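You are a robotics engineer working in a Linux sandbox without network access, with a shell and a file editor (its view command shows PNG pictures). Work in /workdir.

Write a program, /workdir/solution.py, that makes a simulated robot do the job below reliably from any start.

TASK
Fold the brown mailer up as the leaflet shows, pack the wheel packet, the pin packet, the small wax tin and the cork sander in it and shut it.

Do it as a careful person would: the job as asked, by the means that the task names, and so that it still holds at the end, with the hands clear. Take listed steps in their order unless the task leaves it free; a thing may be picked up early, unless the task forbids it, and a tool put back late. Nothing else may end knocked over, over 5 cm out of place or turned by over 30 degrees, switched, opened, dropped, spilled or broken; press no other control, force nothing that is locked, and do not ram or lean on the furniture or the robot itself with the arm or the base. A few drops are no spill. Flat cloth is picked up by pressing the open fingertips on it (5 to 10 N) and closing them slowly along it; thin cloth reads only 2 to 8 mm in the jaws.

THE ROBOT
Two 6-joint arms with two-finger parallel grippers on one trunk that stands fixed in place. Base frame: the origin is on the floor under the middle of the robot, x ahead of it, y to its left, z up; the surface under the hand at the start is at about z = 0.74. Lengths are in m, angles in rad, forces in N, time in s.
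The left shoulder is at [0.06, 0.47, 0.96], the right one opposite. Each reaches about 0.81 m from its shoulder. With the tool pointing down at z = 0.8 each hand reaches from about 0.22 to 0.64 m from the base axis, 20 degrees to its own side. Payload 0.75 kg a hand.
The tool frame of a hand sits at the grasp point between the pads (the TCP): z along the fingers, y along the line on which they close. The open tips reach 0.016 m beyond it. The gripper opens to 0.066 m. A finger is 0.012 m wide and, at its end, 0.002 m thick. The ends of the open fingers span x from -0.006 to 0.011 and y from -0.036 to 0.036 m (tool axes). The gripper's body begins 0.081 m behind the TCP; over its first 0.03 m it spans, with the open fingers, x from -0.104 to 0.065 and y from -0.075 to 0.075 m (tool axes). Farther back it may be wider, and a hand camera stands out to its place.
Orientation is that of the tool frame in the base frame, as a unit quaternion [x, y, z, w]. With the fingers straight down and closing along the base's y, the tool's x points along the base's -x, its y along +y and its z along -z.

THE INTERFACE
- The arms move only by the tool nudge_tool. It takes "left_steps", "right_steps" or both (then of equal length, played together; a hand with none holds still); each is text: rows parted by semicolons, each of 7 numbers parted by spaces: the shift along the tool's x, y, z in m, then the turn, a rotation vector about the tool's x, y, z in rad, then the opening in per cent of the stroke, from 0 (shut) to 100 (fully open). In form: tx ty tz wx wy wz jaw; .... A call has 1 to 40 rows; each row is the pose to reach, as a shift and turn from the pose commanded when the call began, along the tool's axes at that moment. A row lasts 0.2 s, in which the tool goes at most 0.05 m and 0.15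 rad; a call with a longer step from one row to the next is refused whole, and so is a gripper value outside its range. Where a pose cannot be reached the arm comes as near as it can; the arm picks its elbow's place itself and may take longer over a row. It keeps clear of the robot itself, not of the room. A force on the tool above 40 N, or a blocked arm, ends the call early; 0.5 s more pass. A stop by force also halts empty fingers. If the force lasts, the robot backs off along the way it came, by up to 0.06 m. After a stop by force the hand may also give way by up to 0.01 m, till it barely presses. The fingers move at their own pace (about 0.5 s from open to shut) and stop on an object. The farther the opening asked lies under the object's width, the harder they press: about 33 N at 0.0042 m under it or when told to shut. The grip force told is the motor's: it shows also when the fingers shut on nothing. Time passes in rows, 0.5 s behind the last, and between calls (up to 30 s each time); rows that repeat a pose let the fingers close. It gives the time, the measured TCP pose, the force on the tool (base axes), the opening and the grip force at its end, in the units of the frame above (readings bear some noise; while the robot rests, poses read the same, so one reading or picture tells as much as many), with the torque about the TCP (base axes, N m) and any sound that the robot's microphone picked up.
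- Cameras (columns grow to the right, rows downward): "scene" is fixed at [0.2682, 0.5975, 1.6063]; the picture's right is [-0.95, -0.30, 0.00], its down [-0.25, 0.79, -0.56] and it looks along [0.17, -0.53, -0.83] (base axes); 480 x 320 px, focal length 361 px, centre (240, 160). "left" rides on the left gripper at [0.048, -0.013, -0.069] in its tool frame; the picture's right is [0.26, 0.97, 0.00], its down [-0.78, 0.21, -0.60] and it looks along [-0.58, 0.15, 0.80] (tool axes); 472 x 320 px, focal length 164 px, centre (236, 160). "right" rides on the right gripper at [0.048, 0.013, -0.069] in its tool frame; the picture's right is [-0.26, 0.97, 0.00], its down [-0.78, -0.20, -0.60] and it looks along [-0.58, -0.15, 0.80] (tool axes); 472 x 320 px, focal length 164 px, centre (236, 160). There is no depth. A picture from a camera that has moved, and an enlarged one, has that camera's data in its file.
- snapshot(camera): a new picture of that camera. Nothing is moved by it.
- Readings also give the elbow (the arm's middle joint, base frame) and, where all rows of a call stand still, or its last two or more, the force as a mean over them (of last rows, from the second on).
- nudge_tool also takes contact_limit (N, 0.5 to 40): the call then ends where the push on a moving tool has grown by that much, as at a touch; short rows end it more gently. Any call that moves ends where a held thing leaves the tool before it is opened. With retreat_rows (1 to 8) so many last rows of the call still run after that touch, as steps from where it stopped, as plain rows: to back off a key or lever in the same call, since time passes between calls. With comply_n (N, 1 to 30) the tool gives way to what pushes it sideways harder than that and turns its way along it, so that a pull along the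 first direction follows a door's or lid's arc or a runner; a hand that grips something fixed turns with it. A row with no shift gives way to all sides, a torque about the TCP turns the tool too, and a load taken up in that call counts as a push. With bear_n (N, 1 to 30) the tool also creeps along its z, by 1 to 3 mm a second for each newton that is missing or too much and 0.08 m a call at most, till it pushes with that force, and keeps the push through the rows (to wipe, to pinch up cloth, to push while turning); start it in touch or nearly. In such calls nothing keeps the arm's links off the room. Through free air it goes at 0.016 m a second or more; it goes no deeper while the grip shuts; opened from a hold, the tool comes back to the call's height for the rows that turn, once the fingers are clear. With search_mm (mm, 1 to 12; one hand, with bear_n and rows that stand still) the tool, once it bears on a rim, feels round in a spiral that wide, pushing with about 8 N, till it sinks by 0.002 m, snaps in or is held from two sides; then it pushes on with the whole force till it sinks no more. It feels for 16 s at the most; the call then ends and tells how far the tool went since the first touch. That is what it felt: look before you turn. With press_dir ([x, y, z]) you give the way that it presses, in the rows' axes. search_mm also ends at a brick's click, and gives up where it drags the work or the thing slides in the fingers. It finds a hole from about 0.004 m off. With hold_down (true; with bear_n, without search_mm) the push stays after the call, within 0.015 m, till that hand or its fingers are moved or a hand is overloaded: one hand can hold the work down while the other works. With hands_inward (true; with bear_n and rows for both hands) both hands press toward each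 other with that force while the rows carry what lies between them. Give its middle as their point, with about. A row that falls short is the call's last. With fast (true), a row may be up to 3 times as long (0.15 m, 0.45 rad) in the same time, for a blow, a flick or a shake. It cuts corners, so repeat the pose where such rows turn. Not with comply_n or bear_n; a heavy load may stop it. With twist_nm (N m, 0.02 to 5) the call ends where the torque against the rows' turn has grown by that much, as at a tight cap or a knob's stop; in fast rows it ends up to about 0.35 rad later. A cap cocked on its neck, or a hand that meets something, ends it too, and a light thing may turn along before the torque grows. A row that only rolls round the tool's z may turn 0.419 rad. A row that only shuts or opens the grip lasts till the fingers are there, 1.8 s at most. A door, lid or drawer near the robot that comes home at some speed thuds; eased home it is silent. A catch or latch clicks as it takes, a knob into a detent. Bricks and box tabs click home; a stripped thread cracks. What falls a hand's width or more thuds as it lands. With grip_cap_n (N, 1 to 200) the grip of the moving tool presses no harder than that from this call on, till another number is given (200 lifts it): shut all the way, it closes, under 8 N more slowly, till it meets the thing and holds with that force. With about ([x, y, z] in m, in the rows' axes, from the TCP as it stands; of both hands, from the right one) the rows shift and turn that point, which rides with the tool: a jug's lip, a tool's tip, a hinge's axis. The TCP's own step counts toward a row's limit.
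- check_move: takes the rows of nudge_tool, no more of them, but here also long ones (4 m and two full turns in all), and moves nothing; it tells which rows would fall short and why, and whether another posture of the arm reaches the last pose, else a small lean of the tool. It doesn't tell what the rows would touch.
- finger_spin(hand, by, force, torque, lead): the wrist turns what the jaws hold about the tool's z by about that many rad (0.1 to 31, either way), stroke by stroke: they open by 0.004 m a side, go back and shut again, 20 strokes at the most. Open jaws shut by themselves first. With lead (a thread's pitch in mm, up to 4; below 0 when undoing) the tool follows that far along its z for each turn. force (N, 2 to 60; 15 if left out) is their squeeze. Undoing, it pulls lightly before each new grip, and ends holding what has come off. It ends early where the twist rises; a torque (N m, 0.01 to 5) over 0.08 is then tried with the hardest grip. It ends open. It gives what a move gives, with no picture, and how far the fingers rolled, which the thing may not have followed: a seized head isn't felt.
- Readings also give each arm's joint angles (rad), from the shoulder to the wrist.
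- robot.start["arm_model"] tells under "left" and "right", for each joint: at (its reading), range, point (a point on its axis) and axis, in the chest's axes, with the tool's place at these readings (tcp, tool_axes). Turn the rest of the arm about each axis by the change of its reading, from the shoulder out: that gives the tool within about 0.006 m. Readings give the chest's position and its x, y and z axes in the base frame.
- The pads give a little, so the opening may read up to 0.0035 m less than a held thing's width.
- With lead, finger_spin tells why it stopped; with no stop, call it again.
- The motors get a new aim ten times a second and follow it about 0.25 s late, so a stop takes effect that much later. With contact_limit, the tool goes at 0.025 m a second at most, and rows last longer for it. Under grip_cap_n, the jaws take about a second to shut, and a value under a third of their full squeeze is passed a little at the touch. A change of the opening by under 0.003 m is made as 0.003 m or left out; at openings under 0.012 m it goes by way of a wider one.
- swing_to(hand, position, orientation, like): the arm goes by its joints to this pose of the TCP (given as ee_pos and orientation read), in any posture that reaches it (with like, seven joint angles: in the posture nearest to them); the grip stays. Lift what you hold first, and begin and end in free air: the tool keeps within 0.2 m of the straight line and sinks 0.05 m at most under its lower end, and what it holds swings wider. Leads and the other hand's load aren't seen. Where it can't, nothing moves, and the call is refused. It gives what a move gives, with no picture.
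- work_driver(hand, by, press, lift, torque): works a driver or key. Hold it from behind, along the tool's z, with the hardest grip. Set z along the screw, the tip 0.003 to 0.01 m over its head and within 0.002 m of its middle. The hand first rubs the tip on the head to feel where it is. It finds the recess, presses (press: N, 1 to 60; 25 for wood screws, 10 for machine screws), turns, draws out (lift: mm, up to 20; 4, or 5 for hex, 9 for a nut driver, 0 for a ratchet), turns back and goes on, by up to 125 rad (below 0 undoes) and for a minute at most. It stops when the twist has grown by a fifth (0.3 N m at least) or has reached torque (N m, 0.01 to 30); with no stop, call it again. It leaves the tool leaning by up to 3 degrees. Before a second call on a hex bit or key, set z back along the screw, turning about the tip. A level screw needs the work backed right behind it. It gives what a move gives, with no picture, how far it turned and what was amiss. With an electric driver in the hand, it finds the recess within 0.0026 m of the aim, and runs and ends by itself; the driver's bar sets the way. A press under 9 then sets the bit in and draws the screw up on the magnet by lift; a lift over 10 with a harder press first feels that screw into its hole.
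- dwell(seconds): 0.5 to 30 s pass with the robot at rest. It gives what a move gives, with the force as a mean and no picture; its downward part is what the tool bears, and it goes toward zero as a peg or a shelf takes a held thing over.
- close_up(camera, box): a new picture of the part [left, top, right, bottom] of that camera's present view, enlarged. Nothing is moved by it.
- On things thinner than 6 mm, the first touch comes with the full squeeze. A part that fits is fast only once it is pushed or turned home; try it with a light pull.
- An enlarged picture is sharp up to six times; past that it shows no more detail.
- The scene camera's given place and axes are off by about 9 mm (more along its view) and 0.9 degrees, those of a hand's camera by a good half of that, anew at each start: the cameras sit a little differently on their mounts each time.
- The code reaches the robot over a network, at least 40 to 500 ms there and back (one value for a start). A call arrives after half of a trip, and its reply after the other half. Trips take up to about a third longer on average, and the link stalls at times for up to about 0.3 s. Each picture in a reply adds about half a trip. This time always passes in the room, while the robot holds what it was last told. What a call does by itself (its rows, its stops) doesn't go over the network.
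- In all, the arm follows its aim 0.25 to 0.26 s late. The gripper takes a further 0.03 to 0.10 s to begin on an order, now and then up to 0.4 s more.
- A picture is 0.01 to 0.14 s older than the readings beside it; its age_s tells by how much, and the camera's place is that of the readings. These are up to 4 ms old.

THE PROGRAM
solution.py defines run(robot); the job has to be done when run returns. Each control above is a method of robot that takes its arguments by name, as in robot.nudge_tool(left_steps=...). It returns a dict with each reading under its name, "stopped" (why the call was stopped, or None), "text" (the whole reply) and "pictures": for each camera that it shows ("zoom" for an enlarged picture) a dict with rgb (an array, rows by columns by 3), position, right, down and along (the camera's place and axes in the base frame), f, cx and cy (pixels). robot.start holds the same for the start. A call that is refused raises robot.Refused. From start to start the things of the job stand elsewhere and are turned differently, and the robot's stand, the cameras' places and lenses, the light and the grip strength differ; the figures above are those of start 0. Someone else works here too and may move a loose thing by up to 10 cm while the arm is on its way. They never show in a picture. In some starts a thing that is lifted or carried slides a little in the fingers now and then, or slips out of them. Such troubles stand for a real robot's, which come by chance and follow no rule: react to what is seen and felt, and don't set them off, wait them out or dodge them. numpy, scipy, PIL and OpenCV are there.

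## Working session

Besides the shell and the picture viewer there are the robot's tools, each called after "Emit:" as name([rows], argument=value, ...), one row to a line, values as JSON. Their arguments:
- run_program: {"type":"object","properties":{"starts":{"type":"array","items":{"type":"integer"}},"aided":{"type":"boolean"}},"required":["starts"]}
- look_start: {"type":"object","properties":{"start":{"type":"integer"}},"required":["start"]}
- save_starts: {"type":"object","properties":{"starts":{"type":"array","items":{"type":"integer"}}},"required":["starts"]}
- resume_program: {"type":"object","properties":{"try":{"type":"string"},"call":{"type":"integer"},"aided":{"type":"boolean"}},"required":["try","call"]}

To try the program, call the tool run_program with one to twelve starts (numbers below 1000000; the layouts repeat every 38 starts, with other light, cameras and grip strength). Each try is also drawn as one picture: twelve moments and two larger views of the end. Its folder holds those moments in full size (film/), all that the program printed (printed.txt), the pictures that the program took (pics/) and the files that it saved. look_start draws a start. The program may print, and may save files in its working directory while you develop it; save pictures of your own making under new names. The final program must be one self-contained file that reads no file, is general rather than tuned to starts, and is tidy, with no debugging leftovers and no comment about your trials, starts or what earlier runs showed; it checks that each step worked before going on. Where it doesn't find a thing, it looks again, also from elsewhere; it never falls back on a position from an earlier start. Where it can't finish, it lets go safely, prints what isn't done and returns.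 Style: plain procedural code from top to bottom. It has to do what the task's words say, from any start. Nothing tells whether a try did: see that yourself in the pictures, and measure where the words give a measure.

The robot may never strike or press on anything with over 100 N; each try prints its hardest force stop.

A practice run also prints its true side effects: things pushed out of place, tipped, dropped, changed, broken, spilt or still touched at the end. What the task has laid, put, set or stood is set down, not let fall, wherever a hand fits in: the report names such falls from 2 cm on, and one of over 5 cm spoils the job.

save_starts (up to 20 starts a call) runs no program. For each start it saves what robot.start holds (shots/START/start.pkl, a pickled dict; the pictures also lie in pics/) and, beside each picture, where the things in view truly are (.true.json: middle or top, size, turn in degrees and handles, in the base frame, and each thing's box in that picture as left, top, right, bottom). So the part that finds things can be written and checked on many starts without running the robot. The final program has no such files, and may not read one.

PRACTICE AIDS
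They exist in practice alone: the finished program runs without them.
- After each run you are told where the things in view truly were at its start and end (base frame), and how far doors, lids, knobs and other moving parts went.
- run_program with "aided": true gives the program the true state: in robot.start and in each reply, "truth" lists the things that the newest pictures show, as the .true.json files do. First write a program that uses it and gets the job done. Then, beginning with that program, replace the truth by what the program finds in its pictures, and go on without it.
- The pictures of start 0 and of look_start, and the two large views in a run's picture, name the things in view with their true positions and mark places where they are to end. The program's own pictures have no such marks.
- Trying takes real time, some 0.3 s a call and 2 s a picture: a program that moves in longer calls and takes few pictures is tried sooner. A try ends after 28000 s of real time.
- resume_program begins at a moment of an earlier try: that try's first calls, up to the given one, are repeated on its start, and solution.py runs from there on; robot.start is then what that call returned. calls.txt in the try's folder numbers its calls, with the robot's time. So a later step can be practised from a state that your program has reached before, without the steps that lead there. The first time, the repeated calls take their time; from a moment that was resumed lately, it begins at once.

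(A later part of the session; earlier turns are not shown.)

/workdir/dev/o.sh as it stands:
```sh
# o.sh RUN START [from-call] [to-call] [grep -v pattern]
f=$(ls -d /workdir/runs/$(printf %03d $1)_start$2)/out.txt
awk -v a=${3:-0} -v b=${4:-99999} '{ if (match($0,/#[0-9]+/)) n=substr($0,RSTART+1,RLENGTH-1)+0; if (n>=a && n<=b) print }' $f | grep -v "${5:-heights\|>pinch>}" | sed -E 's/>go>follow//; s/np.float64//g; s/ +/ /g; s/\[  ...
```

View /workdir/runs/084_start27/film.png

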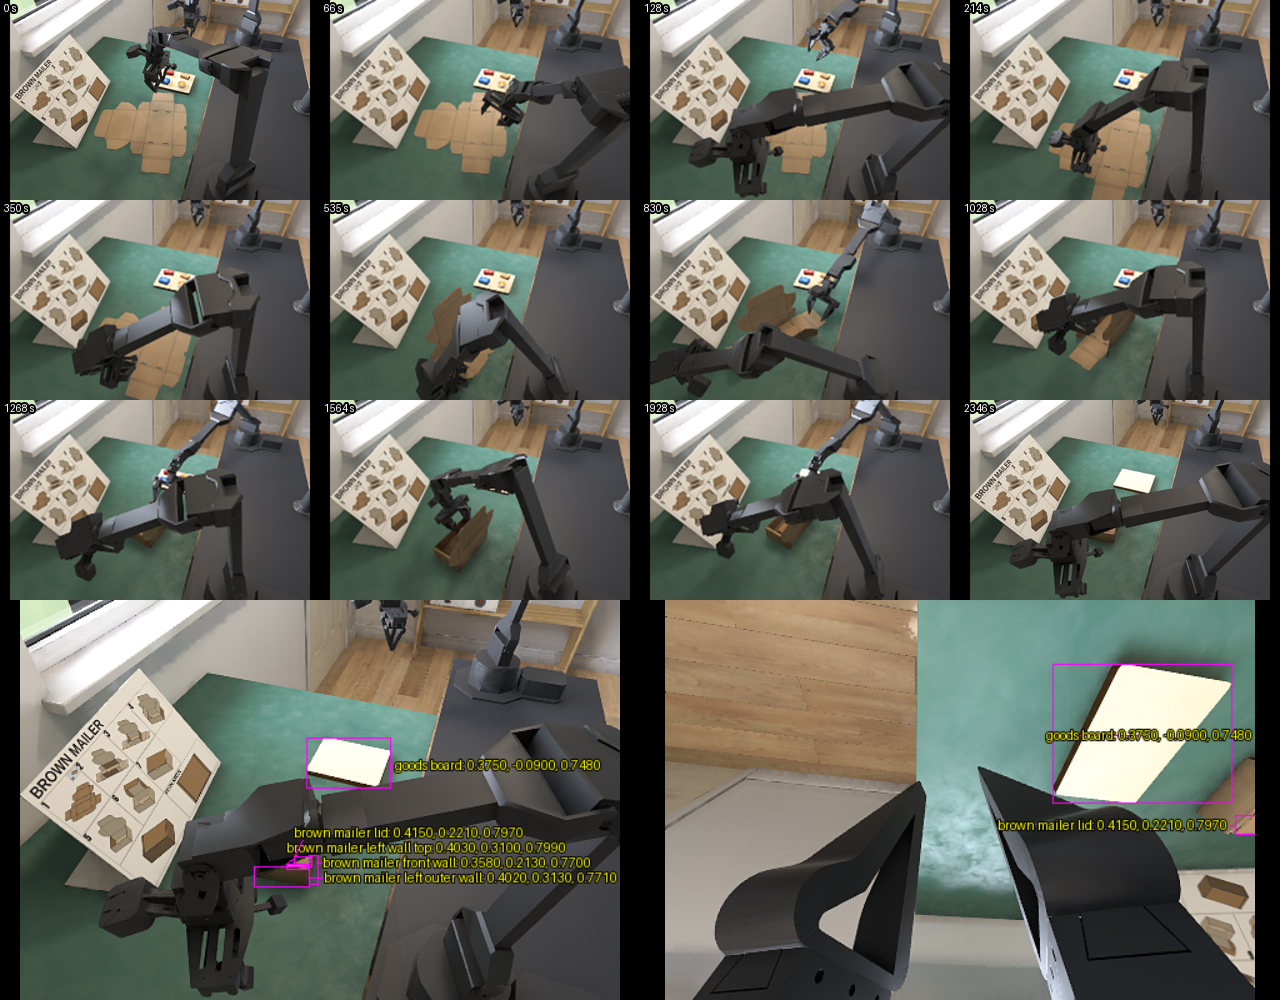

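```bash
cd /workdir && W=190 dev/o.sh 084 22 690 781 | head -70; echo; W=190 dev/o.sh 084 31 600 644 | head -40
```

```text
dev/o.sh: line 2: printf: 084: invalid octal number
ls: cannot access '/workdir/runs/000_start22': No such file or directory
awk: fatal: cannot open file `/out.txt' for reading: No such file or directory
dev/o.sh: line 2: printf: 084: invalid octal number
ls: cannot access '/workdir/runs/000_start31': No such file or directory
awk: fatal: cannot open file `/out.txt' for reading: No such file or directory
```

```bash
cd /workdir && cat src/pack.py src/goods.py
```

```text
# ---------------------------------------------------------------- packing

SPOTS = {  # where each thing goes in the mailer, and the tilt that keeps the hand off the lid
    'small wax tin': (34, 24, 28), 'pin packet': (-26, 27, 28), 'wheel packet': (-29.5, -18, 4), 'cork sander': (31.5, -17, 4)}


def bare_share(views, middle, radii):
    """How much of some rings round middle shows the bare table."""
    return bare(views, middle + np.array([(r * np.cos(a), r * np.sin(a), 0) for r in radii for a in np.arange(0, 6.28, 0.2)])).mean()


def locate(views, name, middle, radius):
    """The score, place and heading of the thing's best match, at the height of what it lies on."""
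    top = TABLE + GOODS[name][2] / 1000
    _, place, yaw = best_of(match_thing(views, name, np.array([*middle[:2], top + z]), radius, range(0, 180, 10), 2) for z in (0, BOARD))
    levels = (CARD / 1000, LAYER) if in_mailer(place) else (0,) if bare_share(views, place, [0.04]) > 0.55 else (BOARD,)
    return best_of(match_thing(views, name, np.array([*place[:2], top + z]), 10, yaw + np.arange(-9, 10, 1.5), 1) for z in levels)


def spot_thing(name, middle, wide, turned):
    """Look for a thing round middle from three sides, widely or closely; gives its place and heading, or None."""
    h = 'left' if middle[1] > 0.05 else 'right'
    radius, distance, least = (WIDE, 0.32, 0.2) if wide else (120, 0.23, 0.35)
    park('right' if h == 'left' else 'left')
    views = [view for turn in (0, 80, -80) for view in gaze(h, middle, yawed(turn + turned) @ (middle - shoulder(h)), 20, distance)]
    if not views:
        return None
    (length, *ends), matches = GOODS[name], []
    for GOODS[name], trust in (((length, *sorted(ends)), 0.8), ((length, *sorted(ends)[::-1]), 1)):  # on its side, or flat
        if trust == 1 or name in THINGS and name != 'small wax tin' and not wide:
            score, place, yaw = locate(views, name, middle, radius)
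            matches.append((score * trust, place, yaw, GOODS[name]))
    score, place, yaw, GOODS[name] = best_of(matches)
    rival = {'cork sander': 'small wax tin', 'small wax tin': 'cork sander'}.get(name)
    if score < least or rival and match_thing(views, rival, place, 14, range(0, 180, 10), 1)[0] > score:
        return None
    return place, yaw


def find_thing(name):
    """Look where the thing was last, or else all over the table."""
    for turned in (0, 35):
        for part in (None, (0.4, -0.13), (0.38, 0.15), (0.4, -0.3), (0.38, 0.33), (0.4, -0.05)):
            rough = spot_thing(name, np.array([*part, TABLE]), True, turned) if part else THINGS.get(name)
            found = rough and spot_thing(name, rough[0], False, turned)
            if found:
                THINGS[name] = found
                return
    raise Trouble('the %s was not found' % name)


def grip_point(name):
    return THINGS[name][0] - UP * (GOODS[name][2] - 9) / 1000


def askew(name):
    """By how many degrees the thing is turned against the mailer."""
    return 0 if GOODS[name][0] == GOODS[name][1] else (THINGS[name][1] - BOX['yaw'] + 90) % 180 - 90


def route(h, name, R0, ahead, P1, R1, width):
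    """The poses that carry a thing from where it lies by way of ahead to P1, or None if the arm can't do that."""
    P0, turn = grip_point(name), turn_of(R1 @ R0.T)
    start = np.array([*P0[:2], max(ahead[2], P0[2] + 0.02)])
    points = [(P0, R0)] + [(start + (ahead - start) * s, rotv(turn * s) @ R0) for s in np.linspace(0, 1, 25)] + [(P1, R1)]
    if not all(easy(h, *point) for point in points) or room(h, reading_for(h, P0, R0), min(66, width + 14), surroundings(h, name)) < 0.001:
        return None
    return [(*point, 0) for point in points]


def route_in(name):
    """How the left hand can put the thing into the mailer: gripped end to end, which will be along the mailer."""
    (u, v, tilt), (length, width, _) = SPOTS[name], GOODS[name]
    R1 = frame(leaning(D(0, 1, 0), tilt), D(1, 0, 0))
    under = [GOODS[other][2] for other in THINGS if other != name and within(top_face(other), (u, v), (length / 2, width / 2 - 2)).any()]
    ahead, P1 = W(u, min(v - 25 * (tilt > 10), 0), 82), W(u, v, CARD + max(under, default=0) + 8.5)
    turn = askew(name)
    for turn in (0, 40, -40, 80, -80) if length == width else (turn, turn - 180 * np.sign(turn)):
        points = route('left', name, yawed(turn) @ R1, ahead, P1, R1, length)
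        if points:
            return points, length
    return None


def route_over(name):
    """How the right hand can bring the thing to a bare place that the left hand reaches."""
    views = gaze('right', np.array([0.37, 0.1, TABLE]), np.array([0.5, 1, 0]), 30, 0.28)
    spots = [np.array([x, y, TABLE]) for y in (0.12, 0.14, 0.1, 0.16) for x in (0.35, 0.33, 0.37, 0.31, 0.39, 0.41)]
    spots = [spot for spot in spots if views and bare_share(views, spot, [0.015, 0.03, 0.045]) > 0.97]
    (length, width, _), yaw = GOODS[name], THINGS[name][1]
    for tilt in (10, 20, 0, 30):
        for closing in (90, -90, 0, 180):
            for spot in spots:
                for lean, heading in [(lean, BOX['yaw'] + k) for lean in (90, -90) for k in (0, 180, 30, 210, -30, 150)]:
                    R0 = frame(leaning(yawed(yaw + closing + lean)[:, 0], tilt), yawed(yaw + closing)[:, 0])
                    R1, across_it = yawed(heading - yaw) @ R0, width if closing % 180 else length
                    points = easy('right', spot, R1) and route('right', name, R0, spot + UP * 0.053, spot + UP * 0.0085, R1, across_it)
                    if points:
                        return points, across_it
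    return None


def move_thing(h, name, points, width):
    """Pick the thing up, carry it through the points and set it down; give up if it has moved or if it slips out."""
    (place, yaw), (P, R, _) = THINGS[name], points[0]
    park('right' if h == 'left' else 'left')
    travel(h, P - R[:, 2] * 0.05, R, min(66, width + 20))
    score, seen, _ = match_thing([snapshot(h)], name, place, 30, yaw + np.arange(-6, 7, 3), 1)
    if score < 0.2 or np.linalg.norm(seen - place) > 0.007:
        return
    go(h, P - R[:, 2] * 0.02, step=0.015, learn=True)
    go(h, P, jaw=min(66, width + 14), step=0.008)
    if abs(grip(h, 0, 18) - width + 1.5) < 4 and follow(h, points[1:-1], 0.02, holding=True):
        follow(h, points[-1:], 0.008, holding=True)
    P1, R1 = aim(h)
    THINGS[name] = np.array([*P1[:2], points[-1][0][2] + (GOODS[name][2] - 9) / 1000]), yaw + np.degrees(turn_of(R1 @ R.T)[2])
    grip(h, min(66, width + 6), 18)
    away(h, -R1[:, 2] * 0.08)


def make_way():
    """Slide the mailer off a thing that lies too close to it."""
    c, B = box_frame()
    packed = [name for name in THINGS if in_mailer(THINGS[name][0])]
    move_mailer(1, (0.41, 0.42, 75) if BOX['y'] < 0.38 else (0.42, 0.34, 75))
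    turn = box_frame()[1] @ B.T
    for name in packed:
        place, yaw = THINGS[name]
        THINGS[name] = W(0, 0, 0) + turn @ (place - c), yaw + np.degrees(turn_of(turn)[2])


def pack(name):
    for tries in range(9):
        find_thing(name)
        place, way_in = THINGS[name][0], route_in(name)
        tidy = within(place, SPOTS[name][:2], (14, 10)) and abs(askew(name)) < 15
        if in_mailer(place) and (tidy or tries > 4 or not way_in):
            return
        way_over = None if way_in else route_over(name)
        if way_in:
            move_thing('left', name, *way_in)
            look()
        elif way_over:
            move_thing('right', name, *way_over)
        else:
            make_way()
    raise Trouble('the %s would not go in' % name)


# ---------------------------------------------------------------- finding the goods

GOODS = {  # length, width and height as they lie, in mm
    'small wax tin': (40, 40, 17), 'pin packet': (56, 22, 18), 'wheel packet': (52, 36, 18), 'cork sander': (48, 26, 18)}
THINGS = {}  # for each that has been found: the middle of its top face, and its heading
BOARD, LAYER = 0.016, 0.021  # how high the goods board is, and a layer of goods in the mailer
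WIDE = 200  # how far a wide search reaches, in mm


def within(X, middle, reach):
    """Which of the points X lie within reach (mm along u and v) of a place in the mailer's frame."""
    return (np.abs((X - W(*middle, 0)) @ box_frame()[1] * 1000)[..., :2] < reach).all(-1)


def in_mailer(X):
    return within(X, (0, 0), (78, 50))


def top_face(name):
    place, yaw = THINGS[name]
    return place + np.stack(np.meshgrid(*[np.linspace(-0.5, 0.5, 7)] * 2, [0]), -1).reshape(-1, 3) * GOODS[name] / 1000 @ yawed(yaw).T


def plan(views, name, X, grain):
    """The views laid onto the level grid X: the direction of edges (doubled, as complex numbers) and the thing's colour."""
    edges, colour, count = 0, 0, 0
    for view in views:
        at, axes = camera(view)
        px = pixels(view, (X - at) @ axes).astype(np.float32)
        rgb = cv2.remap(view['rgb'], px[..., 0], px[..., 1], cv2.INTER_LINEAR)
        shown = cv2.erode(cv2.remap(view['table'], px[..., 0], px[..., 1], cv2.INTER_NEAREST), np.ones((3, 3)))
        down, across = np.gradient(np.sqrt(rgb), grain, axis=(0, 1))
        slope = across + 1j * down
        edges = edges + shown * (slope ** 2).sum(2) / ((np.abs(slope) ** 2).sum(2) + 0.3 ** 2)
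        r, g, b = np.log(rgb + 10).transpose(2, 0, 1)
        like = {'wheel packet': b - g, 'pin packet': r - g - np.abs(g - b)}.get(name, np.minimum(g - b, 2 * (r - g) + 0.3))
        colour, count = colour + shown * np.clip(like / 0.3, 0, 1), count + shown
    count = np.maximum(count, len(views) / 2)
    return edges / count, np.float32(colour / count)


def match_thing(views, name, middle, radius, yaws, grain):
    """The best match of the thing's top face in the level plane through middle: its score, place and heading."""
    steps = np.arange(-radius - 34, radius + 34.1, grain) / 1000
    X = middle + np.stack(np.broadcast_arrays(steps[None], steps[:, None], 0), -1)
    edges, colour = plan(views, name, X, grain)
    allowed = (np.abs(X - middle).max(-1) <= radius / 1000) & (X[..., 0] > S['edge']) & (X[..., 0] < 0.6) & ~(in_mailer(X) & (radius == WIDE))
    length, width, _ = GOODS[name]
    grid = np.arange(-int(34 / grain), int(34 / grain) + 1) * grain
    best, pale = (0, middle, yaws[0]), 0.7 if len(views) == 1 else 0.65  # in glare or upside down it shows no colour
    for yaw in yaws if length != width else [0]:
        z = (grid[None] + 1j * grid[:, None]) * np.exp(-1j * np.radians(yaw))
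        a, b = np.abs(z.real) - length / 2, np.abs(z.imag) - width / 2
        out, normal = (np.abs(z) - 18.5, z ** 2 / (np.abs(z) ** 2 + 1e-9)) if length == width else (np.maximum(a, b), np.sign(a - b))
        normal = normal * np.exp(2j * np.radians(yaw))
        score = np.clip(cv2.filter2D(colour, -1, (out < -3) / (out < -3).sum()) / 0.35, pale, 1) * allowed
        for side in ((a > b) & (z.real > 0), (a > b) & (z.real < 0), (a <= b) & (z.imag > 0), (a <= b) & (z.imag < 0)):
            rim = side * np.exp(-(out / max(1, grain)) ** 2)
            kernel = rim * normal / rim.sum()
            fit = sum(cv2.filter2D(np.float32(part(edges)), -1, part(kernel)) for part in (np.real, np.imag))
            score = score * np.clip(fit + 0.05, 0, 1) ** 0.25
        if score.max() > best[0]:
            best = score.max(), X[np.unravel_index(score.argmax(), score.shape)], yaw
    return best
```

```bash
cd /workdir && W=190 dev/o.sh 84 22 690 781 | head -70; echo; W=190 dev/o.sh 84 31 600 644 | head -40
```

```text
#690 MATCH small wax tin 3 120 0.83 [377.7 378.5 757. ] 0 err [0.7 -2.5 -4. ] 67
#690 MATCH small wax tin 3 120 0.64 [377.7 378.5 773. ] 0 err [0.7 -2.5 12. ] 67
#690 MATCH small wax tin 3 10 0.89 [378.7 376.5 760. ] 0 err [1.7 -4.5 -1. ] 67
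#690 MATCH small wax tin 3 10 0.58 [378.7 378.5 778. ] 0 err [1.7 -2.5 17. ] 67
#690 MATCH cork sander 3 14 0.31 [382.7 388.5 760. ] 110 err [-20.3 536.5 -14. ] -5
#690 STEP pack pin packet
#700 MATCH pin packet 3 200 0.37 [458. -224. 758.] 130 err [ 0. -3. -16.] -4
#700 MATCH pin packet 3 200 0.52 [456. -224. 774.] 130 err [-2. -3. 0.] -4
#700 MATCH pin packet 3 10 0.63 [457. -223. 774.] 134 err [-1. -2. 0.] 0
#709 MATCH pin packet 3 120 0.55 [459. -223. 758.] 130 err [ 1. -2. -16.] -4
#709 MATCH pin packet 3 120 0.64 [457. -225. 774.] 130 err [-1. -4. 0.] -4
#709 MATCH pin packet 3 10 0.79 [457. -225. 774.] 133 err [-1. -4. 0.] -1
#715 MATCH pin packet 1 30 0.72 [458. -225. 774.] 133 err [ 0. -4. 0.] -1
 #716 move_thing r [-524.8 -209.9 45.4] F1,-1,2 g42.0 | box 3 2 1 y0 t0 pin p=[-495. -216. 25.] y-41 t0 
 #717 move_thing r [-524.5 -214.8 32.9] F-1,2,12 g35.7 | box 3 2 1 y0 t0 
 #718 move_thing>grip r [-527.6 -215. 23.8] F0,1,7 g0.0 | box 3 2 1 y0 t0 wheel=[-465. -264. 25.] y-58 t0 pin p=[-504. -214. 27.] y-41 t90 cork =[-465. -145. 25.] y-64 t0 
 #719 move_thing>grip r [-528.5 -215.1 23.7] F0,0,2 g27.9 | box 3 2 1 y0 t0 pin p=[-493. -221. 27.] y-45 t90 
 #720 move_thing>away r [-513.5 -189.2 98.7] F-1,0,-3 g27.9 | box 3 2 1 y0 t0 
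#729 MATCH pin packet 3 120 0.44 [475. -195. 762.] 130 err [ 2. -2. -14.] -5
#729 MATCH pin packet 3 120 0.54 [471. -197. 778.] 140 err [-2. -4. 2.] 5
#729 MATCH pin packet 3 10 0.71 [472. -197. 778.] 136 err [-1. -4. 2.] 0
#729 MATCH pin packet 3 120 0.38 [475. -195. 758.] 130 err [ 2. -2. -18.] -5
#729 MATCH pin packet 3 120 0.56 [473. -197. 774.] 140 err [ 0. -4. -2.] 5
#729 MATCH pin packet 3 10 0.62 [473. -197. 774.] 138 err [ 0. -4. -2.] 4
#735 MATCH pin packet 1 30 0.60 [472. -198. 774.] 136 err [-1. -5. -2.] 0
 #736 move_thing r [-494.1 -216.5 44.2] F1,0,0 g41.8 | box 3 2 1 y0 t0 
 #737 move_thing r [-499.2 -221.6 23.5] F-5,3,1 g35.7 | box 3 2 1 y0 t0 
 #738 move_thing>grip r [-497.6 -223.4 23.5] F-3,2,1 g17.0 | box 3 2 1 y0 t0 
 #739 move_thing>grip r [-497.5 -223.5 23.5] F-3,2,1 g17.0 | box 3 2 1 y0 t0 
 #740 move_thing>follow r [-225.8 -20.9 47.4] F-13,2,0 g17.0 | box 3 2 1 y0 t0 pin p=[-223. -17. 49.] y44 t90 
 #741 move_thing>follow r [-223.4 -20.2 9.5] F2,0,3 g17.0 | box 3 2 1 y0 t0 pin p=[-221. -18. 11.] y45 t90 
 #742 move_thing>grip r [-224.9 -20.2 5.4] F3,0,2 g27.9 | box 3 2 1 y0 t0 
 #743 move_thing>away r [-248.3 -7.7 83.5] F8,-1,-1 g27.9 | box 3 2 1 y0 t0 
#754 MATCH pin packet 3 120 0.67 [348. 122. 762.] 40 err [0. -1. 2.] -5
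#754 MATCH pin packet 3 120 0.29 [348. 126. 778.] 40 err [0. 3. 18.] -5
#754 MATCH pin packet 3 10 0.87 [348. 121. 762.] 44 err [0. -2. 2.] -0
#754 MATCH pin packet 3 120 0.60 [348. 120. 758.] 40 err [0. -3. -2.] -5
#754 MATCH pin packet 3 120 0.32 [346. 124. 774.] 40 err [-2. 1. 14.] -5
#754 MATCH pin packet 3 10 0.68 [348. 121. 758.] 43 err [0. -2. -2.] -2
#757 MATCH pin packet 1 30 0.90 [348. 121. 762.] 44 err [0. -2. 2.] -0
 #758 move_thing l [-229.7 -25.4 28.1] F-8,-9,-3 g65.5 | box 3 2 1 y0 t0 
 #759 move_thing l [-222.7 -18.7 9.4] F-6,-9,-3 g65.5 | box 3 2 1 y0 t0 
 #760 move_thing>grip l [-221.9 -18.7 9.3] F-4,-7,-1 g54.6 | box 3 2 1 y0 t0 
 #761 move_thing>grip l [-222. -18.6 9.5] F-4,-6,0 g54.6 | box 3 2 1 y0 t0 
 #762 move_thing>follow l [-26.8 -0.1 81.4] F0,-8,-2 g54.6 | box 3 2 1 y0 t0 pin p=[-24. 2. 82.] y75 t91 
 #763 move_thing>follow l [-26.5 26.8 13.1] F0,-2,12 g54.6 | box 3 2 -0 y0 t0 pin p=[-24. 29. 14.] y75 t90 
 #764 move_thing>grip l [-26.6 26.9 13.2] F0,0,0 g61.7 | box 3 2 1 y0 t0 
 #765 move_thing>away l [-24.5 -11.6 83.2] F0,1,-3 g61.7 | box 3 2 1 y0 t0 
#771 LOOK ok (740, 0) 0.389 0.341 -285.1 | box 3 2 1 y0 t0 topL=90(95) innerL=90(84)
#781 MATCH pin packet 3 120 0.40 [356.1 323.1 762. ] 80 err [1.1 -1.9 -1. ] 5
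#781 MATCH pin packet 3 120 0.32 [356.1 323.1 778. ] 80 err [1.1 -1.9 15. ] 5
#781 MATCH pin packet 3 10 0.55 [357.1 322.1 765. ] 76 err [2.1 -2.9 2. ] 0
#781 MATCH pin packet 3 10 0.30 [356.1 321.1 783. ] 77 err [1.1 -3.9 20. ] 2
#781 MATCH pin packet 3 120 0.29 [356.1 321.1 758. ] 70 err [1.1 -3.9 -5. ] -5
#781 MATCH pin packet 3 120 0.31 [356.1 323.1 774. ] 80 err [1.1 -1.9 11. ] 5
#781 MATCH pin packet 3 10 0.37 [356.1 322.1 761. ] 74 err [1.1 -2.9 -2. ] -1
#781 MATCH pin packet 3 10 0.27 [355.1 322.1 779. ] 78 err [0.1 -2.9 16. ] 4
#781 STEP pack wheel packet

 #600 roll_side>approach l [234.3 24.6 37.1] F-2,4,2 g12.0 | box -1 -8 -0 y-1 t0 
 #601 roll_side>approach l [214.9 25.6 35.2] F5,-6,-3 g12.0 | box -1 -8 -0 y-1 t0 
 #602 roll_side>approach l [199.3 24.8 31.3] F4,-6,-3 g12.0 | box -1 -8 -0 y-1 t0 
 #603 roll_side>follow l [76.6 41.4 33.9] F0,7,4 g40.3 | box -1 -7 -0 y-1 t0 earBR=90 innerR=37 outerR=89 topR=99 earFR=90 
 #604 squeeze_side>follow l [81.9 41.1 29.9] F1,3,0 g25.6 | box -2 -8 -0 y-1 t0 innerR=59 row 4 (left): the held thing left the tool; 
 #606 squeeze_side>follow l [82.3 41.5 27.7] F0,7,6 g27.0 | box -2 -8 -0 y-1 t0 innerR=64 topR=96 
 #607 squeeze_side>grip l [82.3 41.4 27.6] F1,8,7 g27.0 | box -2 -8 -0 y-1 t0 
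 #608 squeeze_side>follow l [89.2 42.4 31.6] F-4,-12,-5 g10.8 | box -1 -7 1 y0 t0 innerR=111 topR=69 
 #609 squeeze_side>grip l [89.4 42.5 32.1] F-4,-11,-5 g10.3 | box -1 -7 1 y0 t1 
 #610 squeeze_side>follow l [89. 42.1 29.7] F0,11,6 g8.6 | box -1 -7 -0 y0 t0 innerR=113 topR=67 
 #611 squeeze_side>press>follow l [89. 42.1 29.4] F0,10,15 g8.6 | box -1 -7 -0 y0 t0 
 #612 squeeze_side>press>bear>follow l [89.7 40.8 27.7] F1,-2,15 g10.4 | box -1 -7 -0 y0 t0 innerR=101 topR=79 
 #613 squeeze_side>press>follow l [89.7 40.8 27.5] F0,-6,14 g10.4 | box -1 -7 -0 y0 t0 heard: click, click
 #614 squeeze_side>press>bear>follow l [89.6 40.9 25.6] F-1,10,22 g8.7 | box -1 -7 -0 y-1 t0 
 #615 squeeze_side>grip l [89.6 41.4 21.4] F0,8,13 g23.8 | box -1 -7 -0 y-1 t0 innerR=98 topR=82 
 #616 squeeze_side>away l [91.7 17.4 113.4] F0,1,-4 g23.8 | box -1 -7 -0 y-1 t0 
#623 LOOK ok (714, 2) 0.391 0.238 -285.8 | box -1 -7 -0 y-0 t0 topL=90(95)
 #632 press_tabs>land l [88.4 -31.7 61.9] F0,-3,12 g0.0 | box -1 -8 -0 y-0 t0 topR=83 
 #633 press_tabs>press>follow l [88.3 -31.5 61.3] F-1,-5,16 g0.0 | box -1 -8 -0 y-0 t0 topR=88 innerR=92 
 #634 press_tabs>press>bear>follow l [88.3 -31.3 61.4] F-1,-11,14 g0.0 | box -1 -7 -0 y-0 t0 
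 #635 press_tabs>press>follow l [88.3 -31.1 61.2] F-1,-12,19 g0.0 | box -1 -7 -0 y-0 t0 
 #636 press_tabs>press>bear>follow l [88.3 -31.2 60.8] F0,0,22 g0.0 | box -1 -7 -0 y-0 t0 topR=90 innerR=91 
 #637 press_tabs>away l [89.8 -30.9 113.9] F0,0,-4 g0.0 | box -1 -7 -0 y-0 t0 
#644 LOOK ok (761, 5) 0.391 0.238 -285.7 | box -1 -7 -0 y-0 t0 topL=90(95)
#644 STEP move_mailer 1 (0.39, 0.34, 75)
```

```bash
cd /workdir && cat src/model.py src/sight.py
```

```text
# ---------------------------------------------------------------- the mailer

# The blank, in mm: u to the right, v toward the lid. Each panel: parent, a point on its crease, crease direction, outline.
CARD = 3.0
TABLE = 0.74


def mirrored(half):
    return half + [(-u, v) for u, v in half[::-1]]


PANELS = {
    'base': (None, None, None, mirrored([(93.3, -56.5), (93.3, 56.5)])),
    'front': ('base', (0, -56.5), (-1, 0), mirrored([(4.2, -104.6), (8.8, -108.6), (11, -114.8), (89.9, -114.8), (89.9, -56.5)])),
    'back': ('base', (0, 56.5), (1, 0), mirrored([(89.9, 56.5), (89.9, 114.4)])),
    'lid': ('back', (0, 114.4), (1, 0), mirrored([(82.2, 114.4), (82.2, 224.6)])),
    'flap': ('lid', (0, 224.3), (1, 0), mirrored([(77.3, 224.6), (77.2, 254.2), (75.5, 262.9), (70.7, 270.4), (62.7, 275.2), (55, 276.7)])),
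}
EAR = [(89.9, 59.6), (137.8, 59.7), (141.8, 63.7), (141.8, 96.7), (117.6, 110.6), (89.9, 112.5)]
for tag, sign in (('R', 1), ('L', -1)):
    for name, parent, crease, outline in (
            ('outer', 'base', 93.3, [(93.3, -56.9), (99, -57.8), (151.3, -57.8), (151.3, 57.8), (99, 57.8), (93.3, 56.9)]),
            ('top', 'outer' + tag, 151.3, [(151.3, -53.7), (158, -53.5), (158, 53.5), (151.3, 53.7)]),
            ('inner', 'top' + tag, 158, [(158, -53.5), (213.5, -50.6), (213.5, 50.6), (158, 53.5)]),
            ('earF', 'front', 89.9, [(u, -v) for u, v in EAR[::-1]]),
            ('earB', 'back', 89.9, EAR),
            ('wing', 'lid', 81.9, [(82.2, 117.5), (91.2, 119), (98.8, 123), (106.5, 129.3), (114.6, 138.8), (123.3, 150.9),
                                   (130.4, 163.7), (130.4, 200.8), (82.2, 217.6)])):
        PANELS[name + tag] = (parent, (sign * crease, 0), (0, -sign), [(sign * u, v) for u, v in outline[::sign]])
CREASES = list(PANELS)[1:]
BOX = dict.fromkeys(['x', 'y', 'yaw'] + CREASES, 0.0)  # its place, heading and crease angles (degrees)
LOCKED = set()  # the creases that tabs hold square


def fold(angles):
    """Each panel's rotation and offset in the mailer's frame, for crease angles in degrees."""
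    out = {}
    for name, (parent, at, axis, _) in PANELS.items():
        if parent is None:
            out[name] = np.eye(3), np.zeros(3)
            continue
        R0, t0 = out[parent]
        c, s = np.cos(np.radians(angles.get(name, 0))), np.sin(np.radians(angles.get(name, 0)))
        x, y = axis
        R = np.array([[c + x * x * (1 - c), 0, y * s], [0, c + y * y * (1 - c), -x * s], [-y * s, x * s, c]])
        p = np.array([at[0], at[1], CARD / 2])
        out[name] = R0 @ R, t0 + R0 @ (p - R @ p)
    return out


def box_frame():
    return np.array([BOX['x'], BOX['y'], TABLE]), yawed(BOX['yaw'])


def W(u, v, z):
    """A point of the mailer's frame, given in mm, in the base frame."""
    c, B = box_frame()
    return c + B @ np.array([u, v, z]) / 1000


def D(u, v, z):
    return box_frame()[1] @ np.array([u, v, z], float)


# ---------------------------------------------------------------- fitting the mailer to pictures

def as_view(h, picture):
    """A hand picture with what the fit needs: how far each pixel is card (+) or table (-), and the arm's readings."""
    rgb = picture['rgb'].astype(np.float32)
    soft = cv2.GaussianBlur(rgb, (0, 0), 0.9)
    if S[h]['gap'] > 0.06:  # the open fingers fill the lower corners, and they are grey
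        fingers = np.vstack([soft[200:, :150].reshape(-1, 3), soft[200:, -150:].reshape(-1, 3)]) + 4
        fingers = fingers[fingers[:, 1] >= min(29, np.percentile(fingers[:, 1], 70))]
        S[h]['casts'].append(np.median(fingers / fingers[:, 1:2], axis=0))
    cast = np.median(S[h]['casts'], axis=0).astype(np.float32)
    rgb, soft = rgb / cast, soft / cast
    blown = picture['rgb'][..., 0] > 249  # card in full light
    tone = np.where(blown, 0.2, np.log((soft[..., 0] + 10) / (soft[..., 1] + 10)))
    contrast = np.where(blown, 40, rgb[..., 0] - rgb[..., 1])
    card = np.sign(tone) * np.clip((np.abs(tone) - 0.05) / 0.07, 0, 1)
    _, labels, stats, _ = cv2.connectedComponentsWithStats(np.uint8(card < -0.5))
    table = np.zeros(card.shape, np.uint8)
    green = np.uint8((card < -0.5) & (stats[labels, cv2.CC_STAT_AREA] > 700))
    if green.any():
        cv2.fillConvexPoly(table, cv2.convexHull(cv2.findNonZero(green)), 1)
    table = cv2.dilate(table, np.ones((11, 11)))
    p, R = pose_of(h, S[h]['q'])
    view = dict(h=h, q=S[h]['q'].copy(), f=picture['f'], middle=np.array([picture['cx'], picture['cy']]) - 0.5,
                at=R.T @ (picture['position'] - p), axes=R.T @ np.column_stack([picture[k] for k in ('right', 'down', 'along')]),
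                rgb=cv2.GaussianBlur(rgb, (0, 0), 0.6), contrast=cv2.GaussianBlur(contrast, (0, 0), 0.7))
    at, axes = camera(view)
    rows, columns = np.indices(card.shape)
    rays = np.dstack([columns - view['middle'][0], rows - view['middle'][1], 0 * rows + view['f']]) / view['f']
    ahead = at[0] + rays @ axes[0] * (TABLE - at[2]) / np.minimum(rays @ axes[2], -0.01)
    card *= table * ((ahead > S['edge']) | (card < 0))  # the floor is as brown as the card
    return dict(view, table=table, card=card, rays=rays, shade=np.log(view['rgb'].mean(2) + 10))


def camera(view):
    """The true place and axes of the camera that took the view."""
    a = S[view['h']]
    p, R = pose_of(view['h'], view['q'] + a['off'])
    return p + R @ (view['at'] + a['mount'][:3]), R @ rotv(a['mount'][3:]) @ view['axes']


def pixels(view, X):
    return view['middle'] + view['f'] * X[..., :2] / np.maximum(X[..., 2:], 0.01)


def sample(image, at, order=1):
    return map_coordinates(image, [at[..., 1], at[..., 0]], order=order)


def bare(views, X):
    """Which of the points X show the bare table in some view."""
    cameras = [camera(view) for view in views]
    return np.any([sample(view['card'], pixels(view, (X - at) @ axes)) < -0.5 for view, (at, axes) in zip(views, cameras)], axis=0)


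def placed():
    """Each panel's axes (for mm) and origin in the base frame."""
    c, B = box_frame()
    return [(B @ M / 1000, c + B @ t / 1000) for M, t in fold(BOX).values()]


OUTLINES = [np.array([(u, v, CARD / 2) for u, v in panel[3]]) for panel in PANELS.values()]


def render(view, panels, shrink=1):
    """Which panel (from 1 on) each pixel shows if the mailer is as believed, and the panels' mean shades."""
    at, axes = camera(view)
    card, shade, rays = (view[key][::shrink, ::shrink] for key in ('card', 'shade', 'rays'))
    shown, nearness = np.zeros(card.shape, np.uint8), np.zeros(card.shape)
    for k, (outline, (M, t)) in enumerate(zip(OUTLINES, panels)):
        X, normal = (outline @ M.T + t - at) @ axes, M[:, 2] @ axes
        if X[:, 2].min() < 0.02:
            X = np.linspace(X, np.roll(X, -1, 0), 20, axis=1).reshape(-1, 3)
            X = X[X[:, 2] > 0.02]
        if len(X) > 2:
            inside = np.nonzero(cv2.fillPoly(0 * shown, [np.int32(pixels(view, X) / shrink * 16)], 1, shift=4))
            near = np.clip(rays[inside] @ normal / (X[0] @ normal + 1e-12), 1 / X[:, 2].max(), 1 / X[:, 2].min())
            shown[inside] = np.where(near > nearness[inside], k + 1, shown[inside])
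            nearness[inside] = np.maximum(near, nearness[inside])
    which, size = shown[card > 0.5], len(OUTLINES) + 1
    return shown, np.bincount(which, shade[card > 0.5], size) / np.maximum(np.bincount(which, minlength=size), 1)


def overlap(views):
    """Card less table under the believed mailer, in pixels; card counts little where it isn't of its panel's shade."""
    panels, total = placed(), 0
    for view in views:
        shown, means = render(view, panels, 2)
        card, shade = (view[key][::2, ::2][shown > 0] for key in ('card', 'shade'))
        odd = np.clip((np.abs(shade - means[shown[shown > 0]]) - 0.05) / 0.2, 0, 1)
        total += 4 * float(np.minimum(card, card * (1 - 0.8 * odd)).sum())
    return total


def climb(views, free, rounds=4):
    """Change the free values, each (store, key, step), by ever smaller steps while the overlap grows."""
    best = overlap(views)
    for scale in 0.5 ** np.arange(rounds):
        for _ in range(12):
            before = best
            for store, key, step in free:
                for way in (1, -1):
                    store[key] += way * step * scale
                    score = overlap(views)
                    if score > best + 8:
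                        best = score
                        break
                    store[key] -= way * step * scale
            if best == before:
                break
    return best


def rim_points():
    """Points along every panel's rim, with the panel's number and the rim's direction."""
    rows = []
    for k, outline in enumerate(OUTLINES):
        for a, b in zip(outline, np.roll(outline, -1, 0)):
            n = int(np.linalg.norm(b - a) / 4)
            points = [a + (b - a) * (i + 0.5) / n for i in range(n)]
            rows += [(k, *p, *unit(b - a)) for p in points if abs(p[0]) < 213 or abs(p[1]) < 16]
    rows = np.array(rows)
    return rows[:, 0].astype(int), rows[:, 1:4], rows[:, 4:]


RIM_PANEL, RIM, RIM_WAY = rim_points()
PARENT = np.array([0, 0] + [list(PANELS).index(PANELS[name][0]) + 1 for name in CREASES])  # numbered as in render


def rim_pixels(view, panels, which, points):
    at, axes = camera(view)
    M, t = (np.array(part)[which] for part in zip(*panels))
    return pixels(view, (np.einsum('nij,nj->ni', M, points) + t - at) @ axes)


def match_edges(view, reach):
    """Pair the rim points that should show with the steps within reach: from card to table, or from light card to dark."""
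    panels = placed()
    shown, means = render(view, panels)
    at = rim_pixels(view, panels, RIM_PANEL, RIM)
    along = rim_pixels(view, panels, RIM_PANEL, RIM + RIM_WAY) - at
    length = np.linalg.norm(along, axis=1) + 1e-9
    normal = along[:, ::-1] * [1, -1] / length[:, None]
    a, a2, b, b2 = (sample(shown, at + normal * s, 0) for s in (2, 4, -2, -4))
    free_a, free_b = a + a2 == 0, b + b2 == 0
    facing = np.array([UP] + [M[:, 2] * 1000 for M, _ in panels])
    inner = (a == a2) & (b == b2) & ~free_a & ~free_b & ((a == RIM_PANEL + 1) | (b == RIM_PANEL + 1))
    inner &= (np.abs(means[a] - means[b]) > 0.15) & ((facing[a] * facing[b]).sum(1) < 0.9)
    normal[np.where(inner, means[a] > means[b], free_b)] *= -1
    keep = (inner | (free_a != free_b)) & (np.abs(at - view['middle']) < view['middle'] - 3).all(1) & (length < 8)
    sharp = (PARENT[a] != b) & (PARENT[b] != a)  # across a crease the shade may change by degrees
    which, points, at, normal, inner, sharp, length = (x[keep] for x in (RIM_PANEL, RIM, at, normal, inner, sharp, length))
    outward = ((rim_pixels(view, panels, which, points + UP) - at) * normal).sum(1)
    points = points + (np.sign(outward) * ~inner)[:, None] * UP * CARD / 2
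    at = rim_pixels(view, panels, which, points)
    s = np.arange(-reach - 2.5, reach + 2.6, 0.5)
    ray = at[:, None] + normal[:, None] * s[:, None]
    signal, card = np.where(inner[:, None], 80 * sample(view['shade'], ray), sample(view['contrast'], ray)), sample(view['card'], ray)
    drop = signal[:, 4:-6] - signal[:, 6:-4]
    step = drop * ((card[:, :-10] > 0.3) & (card[:, 10:] * np.where(inner, 1, -1)[:, None] > 0.3))
    peak = (step * (1 - 0.3 * np.abs(s[5:-5]) / reach)).argmax(1)
    top = step[np.arange(len(peak)), peak]
    near = np.clip(drop - 0.6 * top[:, None], 0, None) * (np.abs(np.arange(drop.shape[1]) - peak[:, None]) < 5)
    shift = near @ s[5:-5] / (near.sum(1) + 1e-9)
    found = top > 3
    seen, inside, outside = found & (np.abs(shift) < 2), card[:, len(s) // 2 - 7], card[:, len(s) // 2 + 7]
    return dict(which=which[found], points=points[found], normal=normal[found], goal=(at + normal * shift[:, None])[found],
                weight=(np.minimum(1, 2 * length) * np.where(inner, 0.5, 1))[found], seen=which[seen],
                wrong=which[(inside < -0.5) | (outside > 0.5) & ~seen & (~inner | sharp & (inside > 0.5))])


def refine(views, free, reaches=(8, 5, 3, 2)):
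    """Fit the free values, each (store, key, spread), to the edges in the views."""
    moved = np.zeros(len(free))
    for reach in reaches:
        edges = [match_edges(view, reach) for view in views]

        def misses():
            panels = placed()
            return np.concatenate([((rim_pixels(view, panels, e['which'], e['points']) - e['goal']) * e['normal']).sum(1)
                                   for view, e in zip(views, edges)])

        miss, J = misses(), []
        for store, key, s in free:
            store[key] += s * 1e-3
            J.append((misses() - miss) * 1e3)
            store[key] -= s * 1e-3
        J, change = np.array(J).T, np.zeros(len(free))
        for _ in range(6):
            scale = max(0.6, reach / 4)
            weight = np.concatenate([e['weight'] for e in edges]) / (scale ** 2 + (miss + J @ change) ** 2) / 4
            H = J.T @ (J * weight[:, None]) + np.eye(len(free))
            change = -np.linalg.solve(H, J.T @ (weight * miss) + moved)
        moved += change
        for (store, key, s), d in zip(free, change):
            store[key] += d * s


def agreement(views):
    """How many rim points lie on an edge that is seen, and how many where the picture says otherwise."""
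    edges = [match_edges(view, 2) for view in views]
    return sum(len(e['seen']) for e in edges), sum(len(e['wrong']) for e in edges)
```

```bash
cd /workdir && cat src/roam.py
```

```text
# ---------------------------------------------------------------- moving about and looking

def face_points():
    """Points spread over every panel, with the panel's number."""
    rows = []
    for k, outline in enumerate(OUTLINES):
        low, high = outline.min(0), outline.max(0)
        rows += [(k, u, v, CARD / 2) for u in np.arange(low[0] + 6, high[0], 10) for v in np.arange(low[1] + 6, high[1], 10)
                 if cv2.pointPolygonTest(np.float32(outline[:, :2]), (u, v), False) > 0]
    rows = np.array(rows)
    return np.r_[rows[:, 0].astype(int), RIM_PANEL], np.r_[rows[:, 1:], RIM]


FACE_PANEL, FACE = face_points()


def balls(h, q, jaw):
    """The middles and radii of balls that enclose the hand and the forearm."""
    parts = [(0, s * (jaw / 2 + y), -z, r) for s in (1, -1) for y, z, r in ((2, 4, 5), (5, 16, 10), (9, 33, 15), (13, 53, 20), (16, 75, 25))]
    parts += [(0, y, -102, 21) for y in (-60, -30, 0, 30, 60)]
    parts += [(50, -13 * SIDE[h], -99, 21), (-10, 0, -132, 32), (-52, 0, -134, 28), (-90, 0, -134, 30), (0, 0, -175, 40), (0, 0, -216, 42)]
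    parts = np.array(parts) / 1000
    P, R = tip_pose(h, q)
    X = P + parts[:, :3] @ R.T
    elbow = shoulder(h) + UPPER * (rotv(UP * -SIDE[h] * q[0]) @ rotv([0, q[1] + BEND, 0]))[:, 2]
    return np.r_[X, np.linspace(X[-1], elbow, 6)[1:]], np.r_[parts[:, 3], [0.045] * 5]


def surroundings(h, but=None):
    """What an arm has to keep clear of: the mailer and the goods as points, and the other arm as balls."""
    M, t = (np.array(part)[FACE_PANEL] for part in zip(*placed()))
    points = [np.einsum('nij,nj->ni', M, FACE) + t] + [top_face(name) for name in THINGS if name != but]
    other = 'right' if h == 'left' else 'left'
    return cKDTree(np.vstack(points)), balls(other, S[other]['q'], S[other]['jaw'])


def room(h, q, jaw, around):
    """The least distance of the arm from the mailer, the goods, the other arm, the table, the robot's stand and the leaflet."""
    tree, (others, radii) = around
    X, r = balls(h, q, jaw)
    height = X[:, 2] - TABLE
    gaps = [tree.query(X)[0], (np.linalg.norm(X[:, None] - others, axis=2) - radii).min(1) - 0.02, height,
            np.maximum(X[:, 0] - 0.18, X[:, 2] - 0.835), 0.61 - X[:, 0] + 0.3 * height]
    return (np.min(gaps, axis=0) - r).min()


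def upright(R):
    axis = np.cross(R[:, 2], -UP)
    return rotv(axis / (np.linalg.norm(axis) + 1e-9) * np.arccos(np.clip(-R[2, 2], -1, 1))) @ R


def travel(h, P, R, jaw):
    """Take the hand through free air to a pose, by the first of some ways that keeps clear of everything."""
    start, goal = S[h]['want'], reading_for(h, P, R)
    if goal is None:
        raise Trouble('the %s arm cannot reach %s' % (h, np.round(P, 3)))
    around, wide = surroundings(h), max(jaw, S[h]['jaw'])
    need = [min(0.025, room(h, q, wide, around) - 0.002) for q in (start, goal)]

    def stops(P, R):
        yield None
        for rise, axes in ((0.04, R), (0.09, upright(R)), (0.17, upright(R))):
            for aside in (0, D(0, -0.07, 0), unit((P - W(0, 30, 0)) * [1, 1, 0]) * 0.07):
                if easy(h, P + UP * rise + aside, axes):
                    yield reading_for(h, P + UP * rise + aside, axes)

    ways = [[start] + [q for q in (a, b) if q is not None] + [goal] for a in stops(*aim(h)) for b in stops(P, R)]
    ways.sort(key=lambda way: np.linalg.norm(np.diff(way, axis=0) * [3, 3, 3, 1, 1, 0.5], axis=1).sum() + 0.1 * len(way))
    best, ends = (-9, None), [aim(h)[0], P]
    for way in ways:
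        rows, spare = [q for a, b in zip(way, way[1:]) for q in sweep(h, a, b) + [b]], 9
        for q in rows:
            asked = min(0.025, *[n + 0.25 * np.linalg.norm(tip_pose(h, q)[0] - end) for n, end in zip(need, ends)])
            spare = min(spare, room(h, q, wide, around) - asked)
            if spare < best[0]:
                break
        if spare > best[0]:
            best = spare, rows
        if spare > 0:
            break
    play(h, [(q, jaw) for q in best[1][:-1]], learn=True)


def lift_off(h):
    if S[h]['pressing']:
        settle(h)
        away(h, UP * 0.035)


def park(h):
    """Take the hand out of the other's way."""
    lift_off(h)
    P = np.array([0.33, 0.58, 0.98]) if h == 'left' else np.array([0.35, -0.35, 0.95])
    if np.linalg.norm(aim(h)[0] - P) > 0.02:
        travel(h, P, frame(-UP, np.cross(UP, P - shoulder(h))), S[h]['jaw'])


def snapshot(h):
    call('dwell', seconds=0.5)
    return as_view(h, call('snapshot', camera=h)['pictures'][h])


def gaze(h, target, way, tilt, distance, spins=range(-150, 151, 30)):
    """A view of the target, looking as nearly as the arm can along the level way; a list of one, or none."""
    a, options = S[h], []
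    for aside, steeper, farther in np.ndindex(5, 3, 2):
        d = leaning(yawed(20 * (aside - 2)) @ way, tilt - 10 * steeper)
        for spin in spins:
            R = frame(d, np.cross(UP, target - shoulder(h))) @ yawed(spin * SIDE[h]) @ frame(a['ray'], [0, 1, 0]).T
            P = target - d * (distance + 0.05 * farther) + R @ (TIP - a['lens'])
            if easy(h, P, R):
                q = reading_for(h, P, R)
                options.append((abs(aside - 2) + steeper + farther + 0.3 * np.abs(q - a['want']).max(), q))
    around = surroundings(h)
    for _, q in sorted(options, key=lambda option: option[0]):
        if room(h, q, 66, around) > 0.03:
            travel(h, *tip_pose(h, q), 66)
            return [snapshot(h)]
    return []


def fits(views, share):
    seen, wrong = agreement(views)
    return seen > 40 * len(views) and wrong < share * seen


ROUND = {  # azimuth from the arm's own direction, tilt, distance and spin of the views that calibrate each arm
    'left': [(-30, 40, 0.38, -150), (-30, 40, 0.38, 90), (0, 17, 0.42, 0), (-120, 40, 0.26, -150), (90, 40, 0.26, -30),
             (-60, 40, 0.32, -60), (0, 40, 0.26, 60), (120, 20, 0.26, 90), (-90, 40, 0.26, 60), (60, 40, 0.26, -120)],
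    'right': [(30, 40, 0.32, 30), (-30, 40, 0.26, -30), (0, 40, 0.38, -120), (-60, 40, 0.38, -150), (0, 40, 0.38, 150), (30, 20, 0.38, 150)]}


def survey(h, target, some):
    return [view for azimuth, tilt, distance, spin in some
            for view in gaze(h, target, yawed(azimuth * SIDE[h]) @ (target - shoulder(h)), tilt, distance, [spin])]


def table_edge(views):
    """How far ahead the table surely begins."""
    for x in np.arange(0.16, 0.32, 0.005):
        if bare(views, np.linspace([x, -0.3, TABLE], [x, 0.6, TABLE], 90)).mean() > 0.3:
            break
    return x + 0.008


def calibrate():
    """Find the flat blank, and from it the errors of the joints' readings and of the cameras' mounts."""
    place = [(BOX, 'x', 0.05), (BOX, 'y', 0.05), (BOX, 'yaw', 10)]
    errors = {h: [(S[h]['off'], k, s) for k, s in enumerate((0.02, 0.012, 0.012, 0.07, 0.03, 0.05))]
              + [(S[h]['mount'], k, 0.007) for k in range(6)] for h in SIDE}
    for x, y in ((0.37, 0.2), (0.37, 0.3), (0.35, 0.1), (0.37, 0.2)):
        park('right')
        views, guesses = survey('left', np.array([x, y, TABLE]), ROUND['left'][:3]), []
        for yaw in range(-180, 180, 30):
            BOX.update(x=x, y=y, yaw=yaw)
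            S['left']['off'][:] = S['left']['mount'][:] = 0
            climb(views, [(BOX, 'x', 0.06), (BOX, 'y', 0.06), (BOX, 'yaw', 12)], 3)
            refine(views, place + errors['left'][:6], (20, 12, 8, 5, 3))
            guesses.append((np.subtract(*agreement(views)), dict(BOX), S['left']['off'].copy()))
        score, box, S['left']['off'][:] = best_of(guesses)
        BOX.update(box)
        if score < 100:
            continue
        target = np.clip(W(0, 30, 0), [0.33, 0.14, 0], [0.40, 0.26, 1])
        views += survey('left', target, ROUND['left'][3:])
        refine(views, place + errors['left'], (16, 12, 8, 5, 3, 2))
        park('left')
        more = survey('right', target - [0, 0.1, 0], ROUND['right'])
        park('right')
        refine(more, errors['right'], (24, 24, 16, 12, 8, 5, 3, 2))
        refine(views + more, place + errors['left'] + errors['right'], (3, 2, 2, 2))
        if len(more) > 3 and sum(not fits([view], 0.3) for view in views + more) < 3:
            S['edge'] = table_edge(views + more)
            return
    raise Trouble('the flat mailer was not found')


def scan(views, name, expected):
    """Give a crease the angle that suits the views best; tells by how many pixels that beats quite other angles."""
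    angles, scores = np.array([a for a in expected + np.arange(-120, 121, 6) if -70 < a < 130]), []
    for BOX[name] in angles:
        scores.append(overlap(views))
    best = np.argmax(scores - 0.4 * len(views) * np.abs(angles - expected))
    BOX[name] = angles[best]
    return scores[best] - np.max(scores, where=np.abs(angles - angles[best]) > 25, initial=-1e9)


def cast_about(views):
    """Try places all round, for the mailer may have been moved."""
    start, places = dict(BOX), []
    for i, j, k in np.ndindex(9, 9, 3):
        BOX.update(x=start['x'] + 0.028 * (i - 4), y=start['y'] + 0.028 * (j - 4), yaw=start['yaw'] + 18 * (k - 1))
        places.append((overlap(views), dict(BOX)))
    BOX.update(best_of(places)[1])


def fit_mailer(views, loose):
    """Fit the mailer's place and creases to the views; the loose creases may be far from what is expected."""
    expected = dict(BOX)
    place = [(BOX, 'x', 0.016), (BOX, 'y', 0.016), (BOX, 'yaw', 6)]
    free = [name for name in CREASES if name not in LOCKED]
    loose, walls = [name for name in loose if name in free], [name for name in ('front', 'back') if name in free and BOX[name] > 20]
    climb(views, place, 3)
    for _ in range(2):
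        margins = [scan(views, name, expected[name]) for name in loose]
        climb(views, place + [(BOX, name, 6) for name in walls], 3)
    refine(views, place + [(BOX, name, 10 if name in loose else 2) for name in free])
    return fits(views, 0.15) and (len(views) > 2 or min(margins, default=99) > 60)


def look(*loose, su=-1):
    """Find the mailer anew, mainly from its side su, with the angles of the loose creases."""
    expected, views = dict(BOX), []
    distance = 0.33 if BOX['back'] > 30 and BOX['lid'] < 60 else 0.27
    for way, farther in (((0, 1), 0), ((-su, 0), 0), ((su, 0), 0), ((-su, 1), 0.1), ((su, 1), 0.1), ((-su, -1), 0.1)):
        views = views[-2:] + gaze('left', W(su * 40, 0, 20), D(*way, 0), 35, distance + farther)
        for doubts, moved, needs in ((loose, False, 2), (CREASES, False, 3), (loose, True, 3)):
            if len(views) < needs:
                break
            if moved:
                cast_about(views)
            if fit_mailer(views, doubts):
                return
            BOX.update(expected)
    raise Trouble('the mailer was not found again')
```

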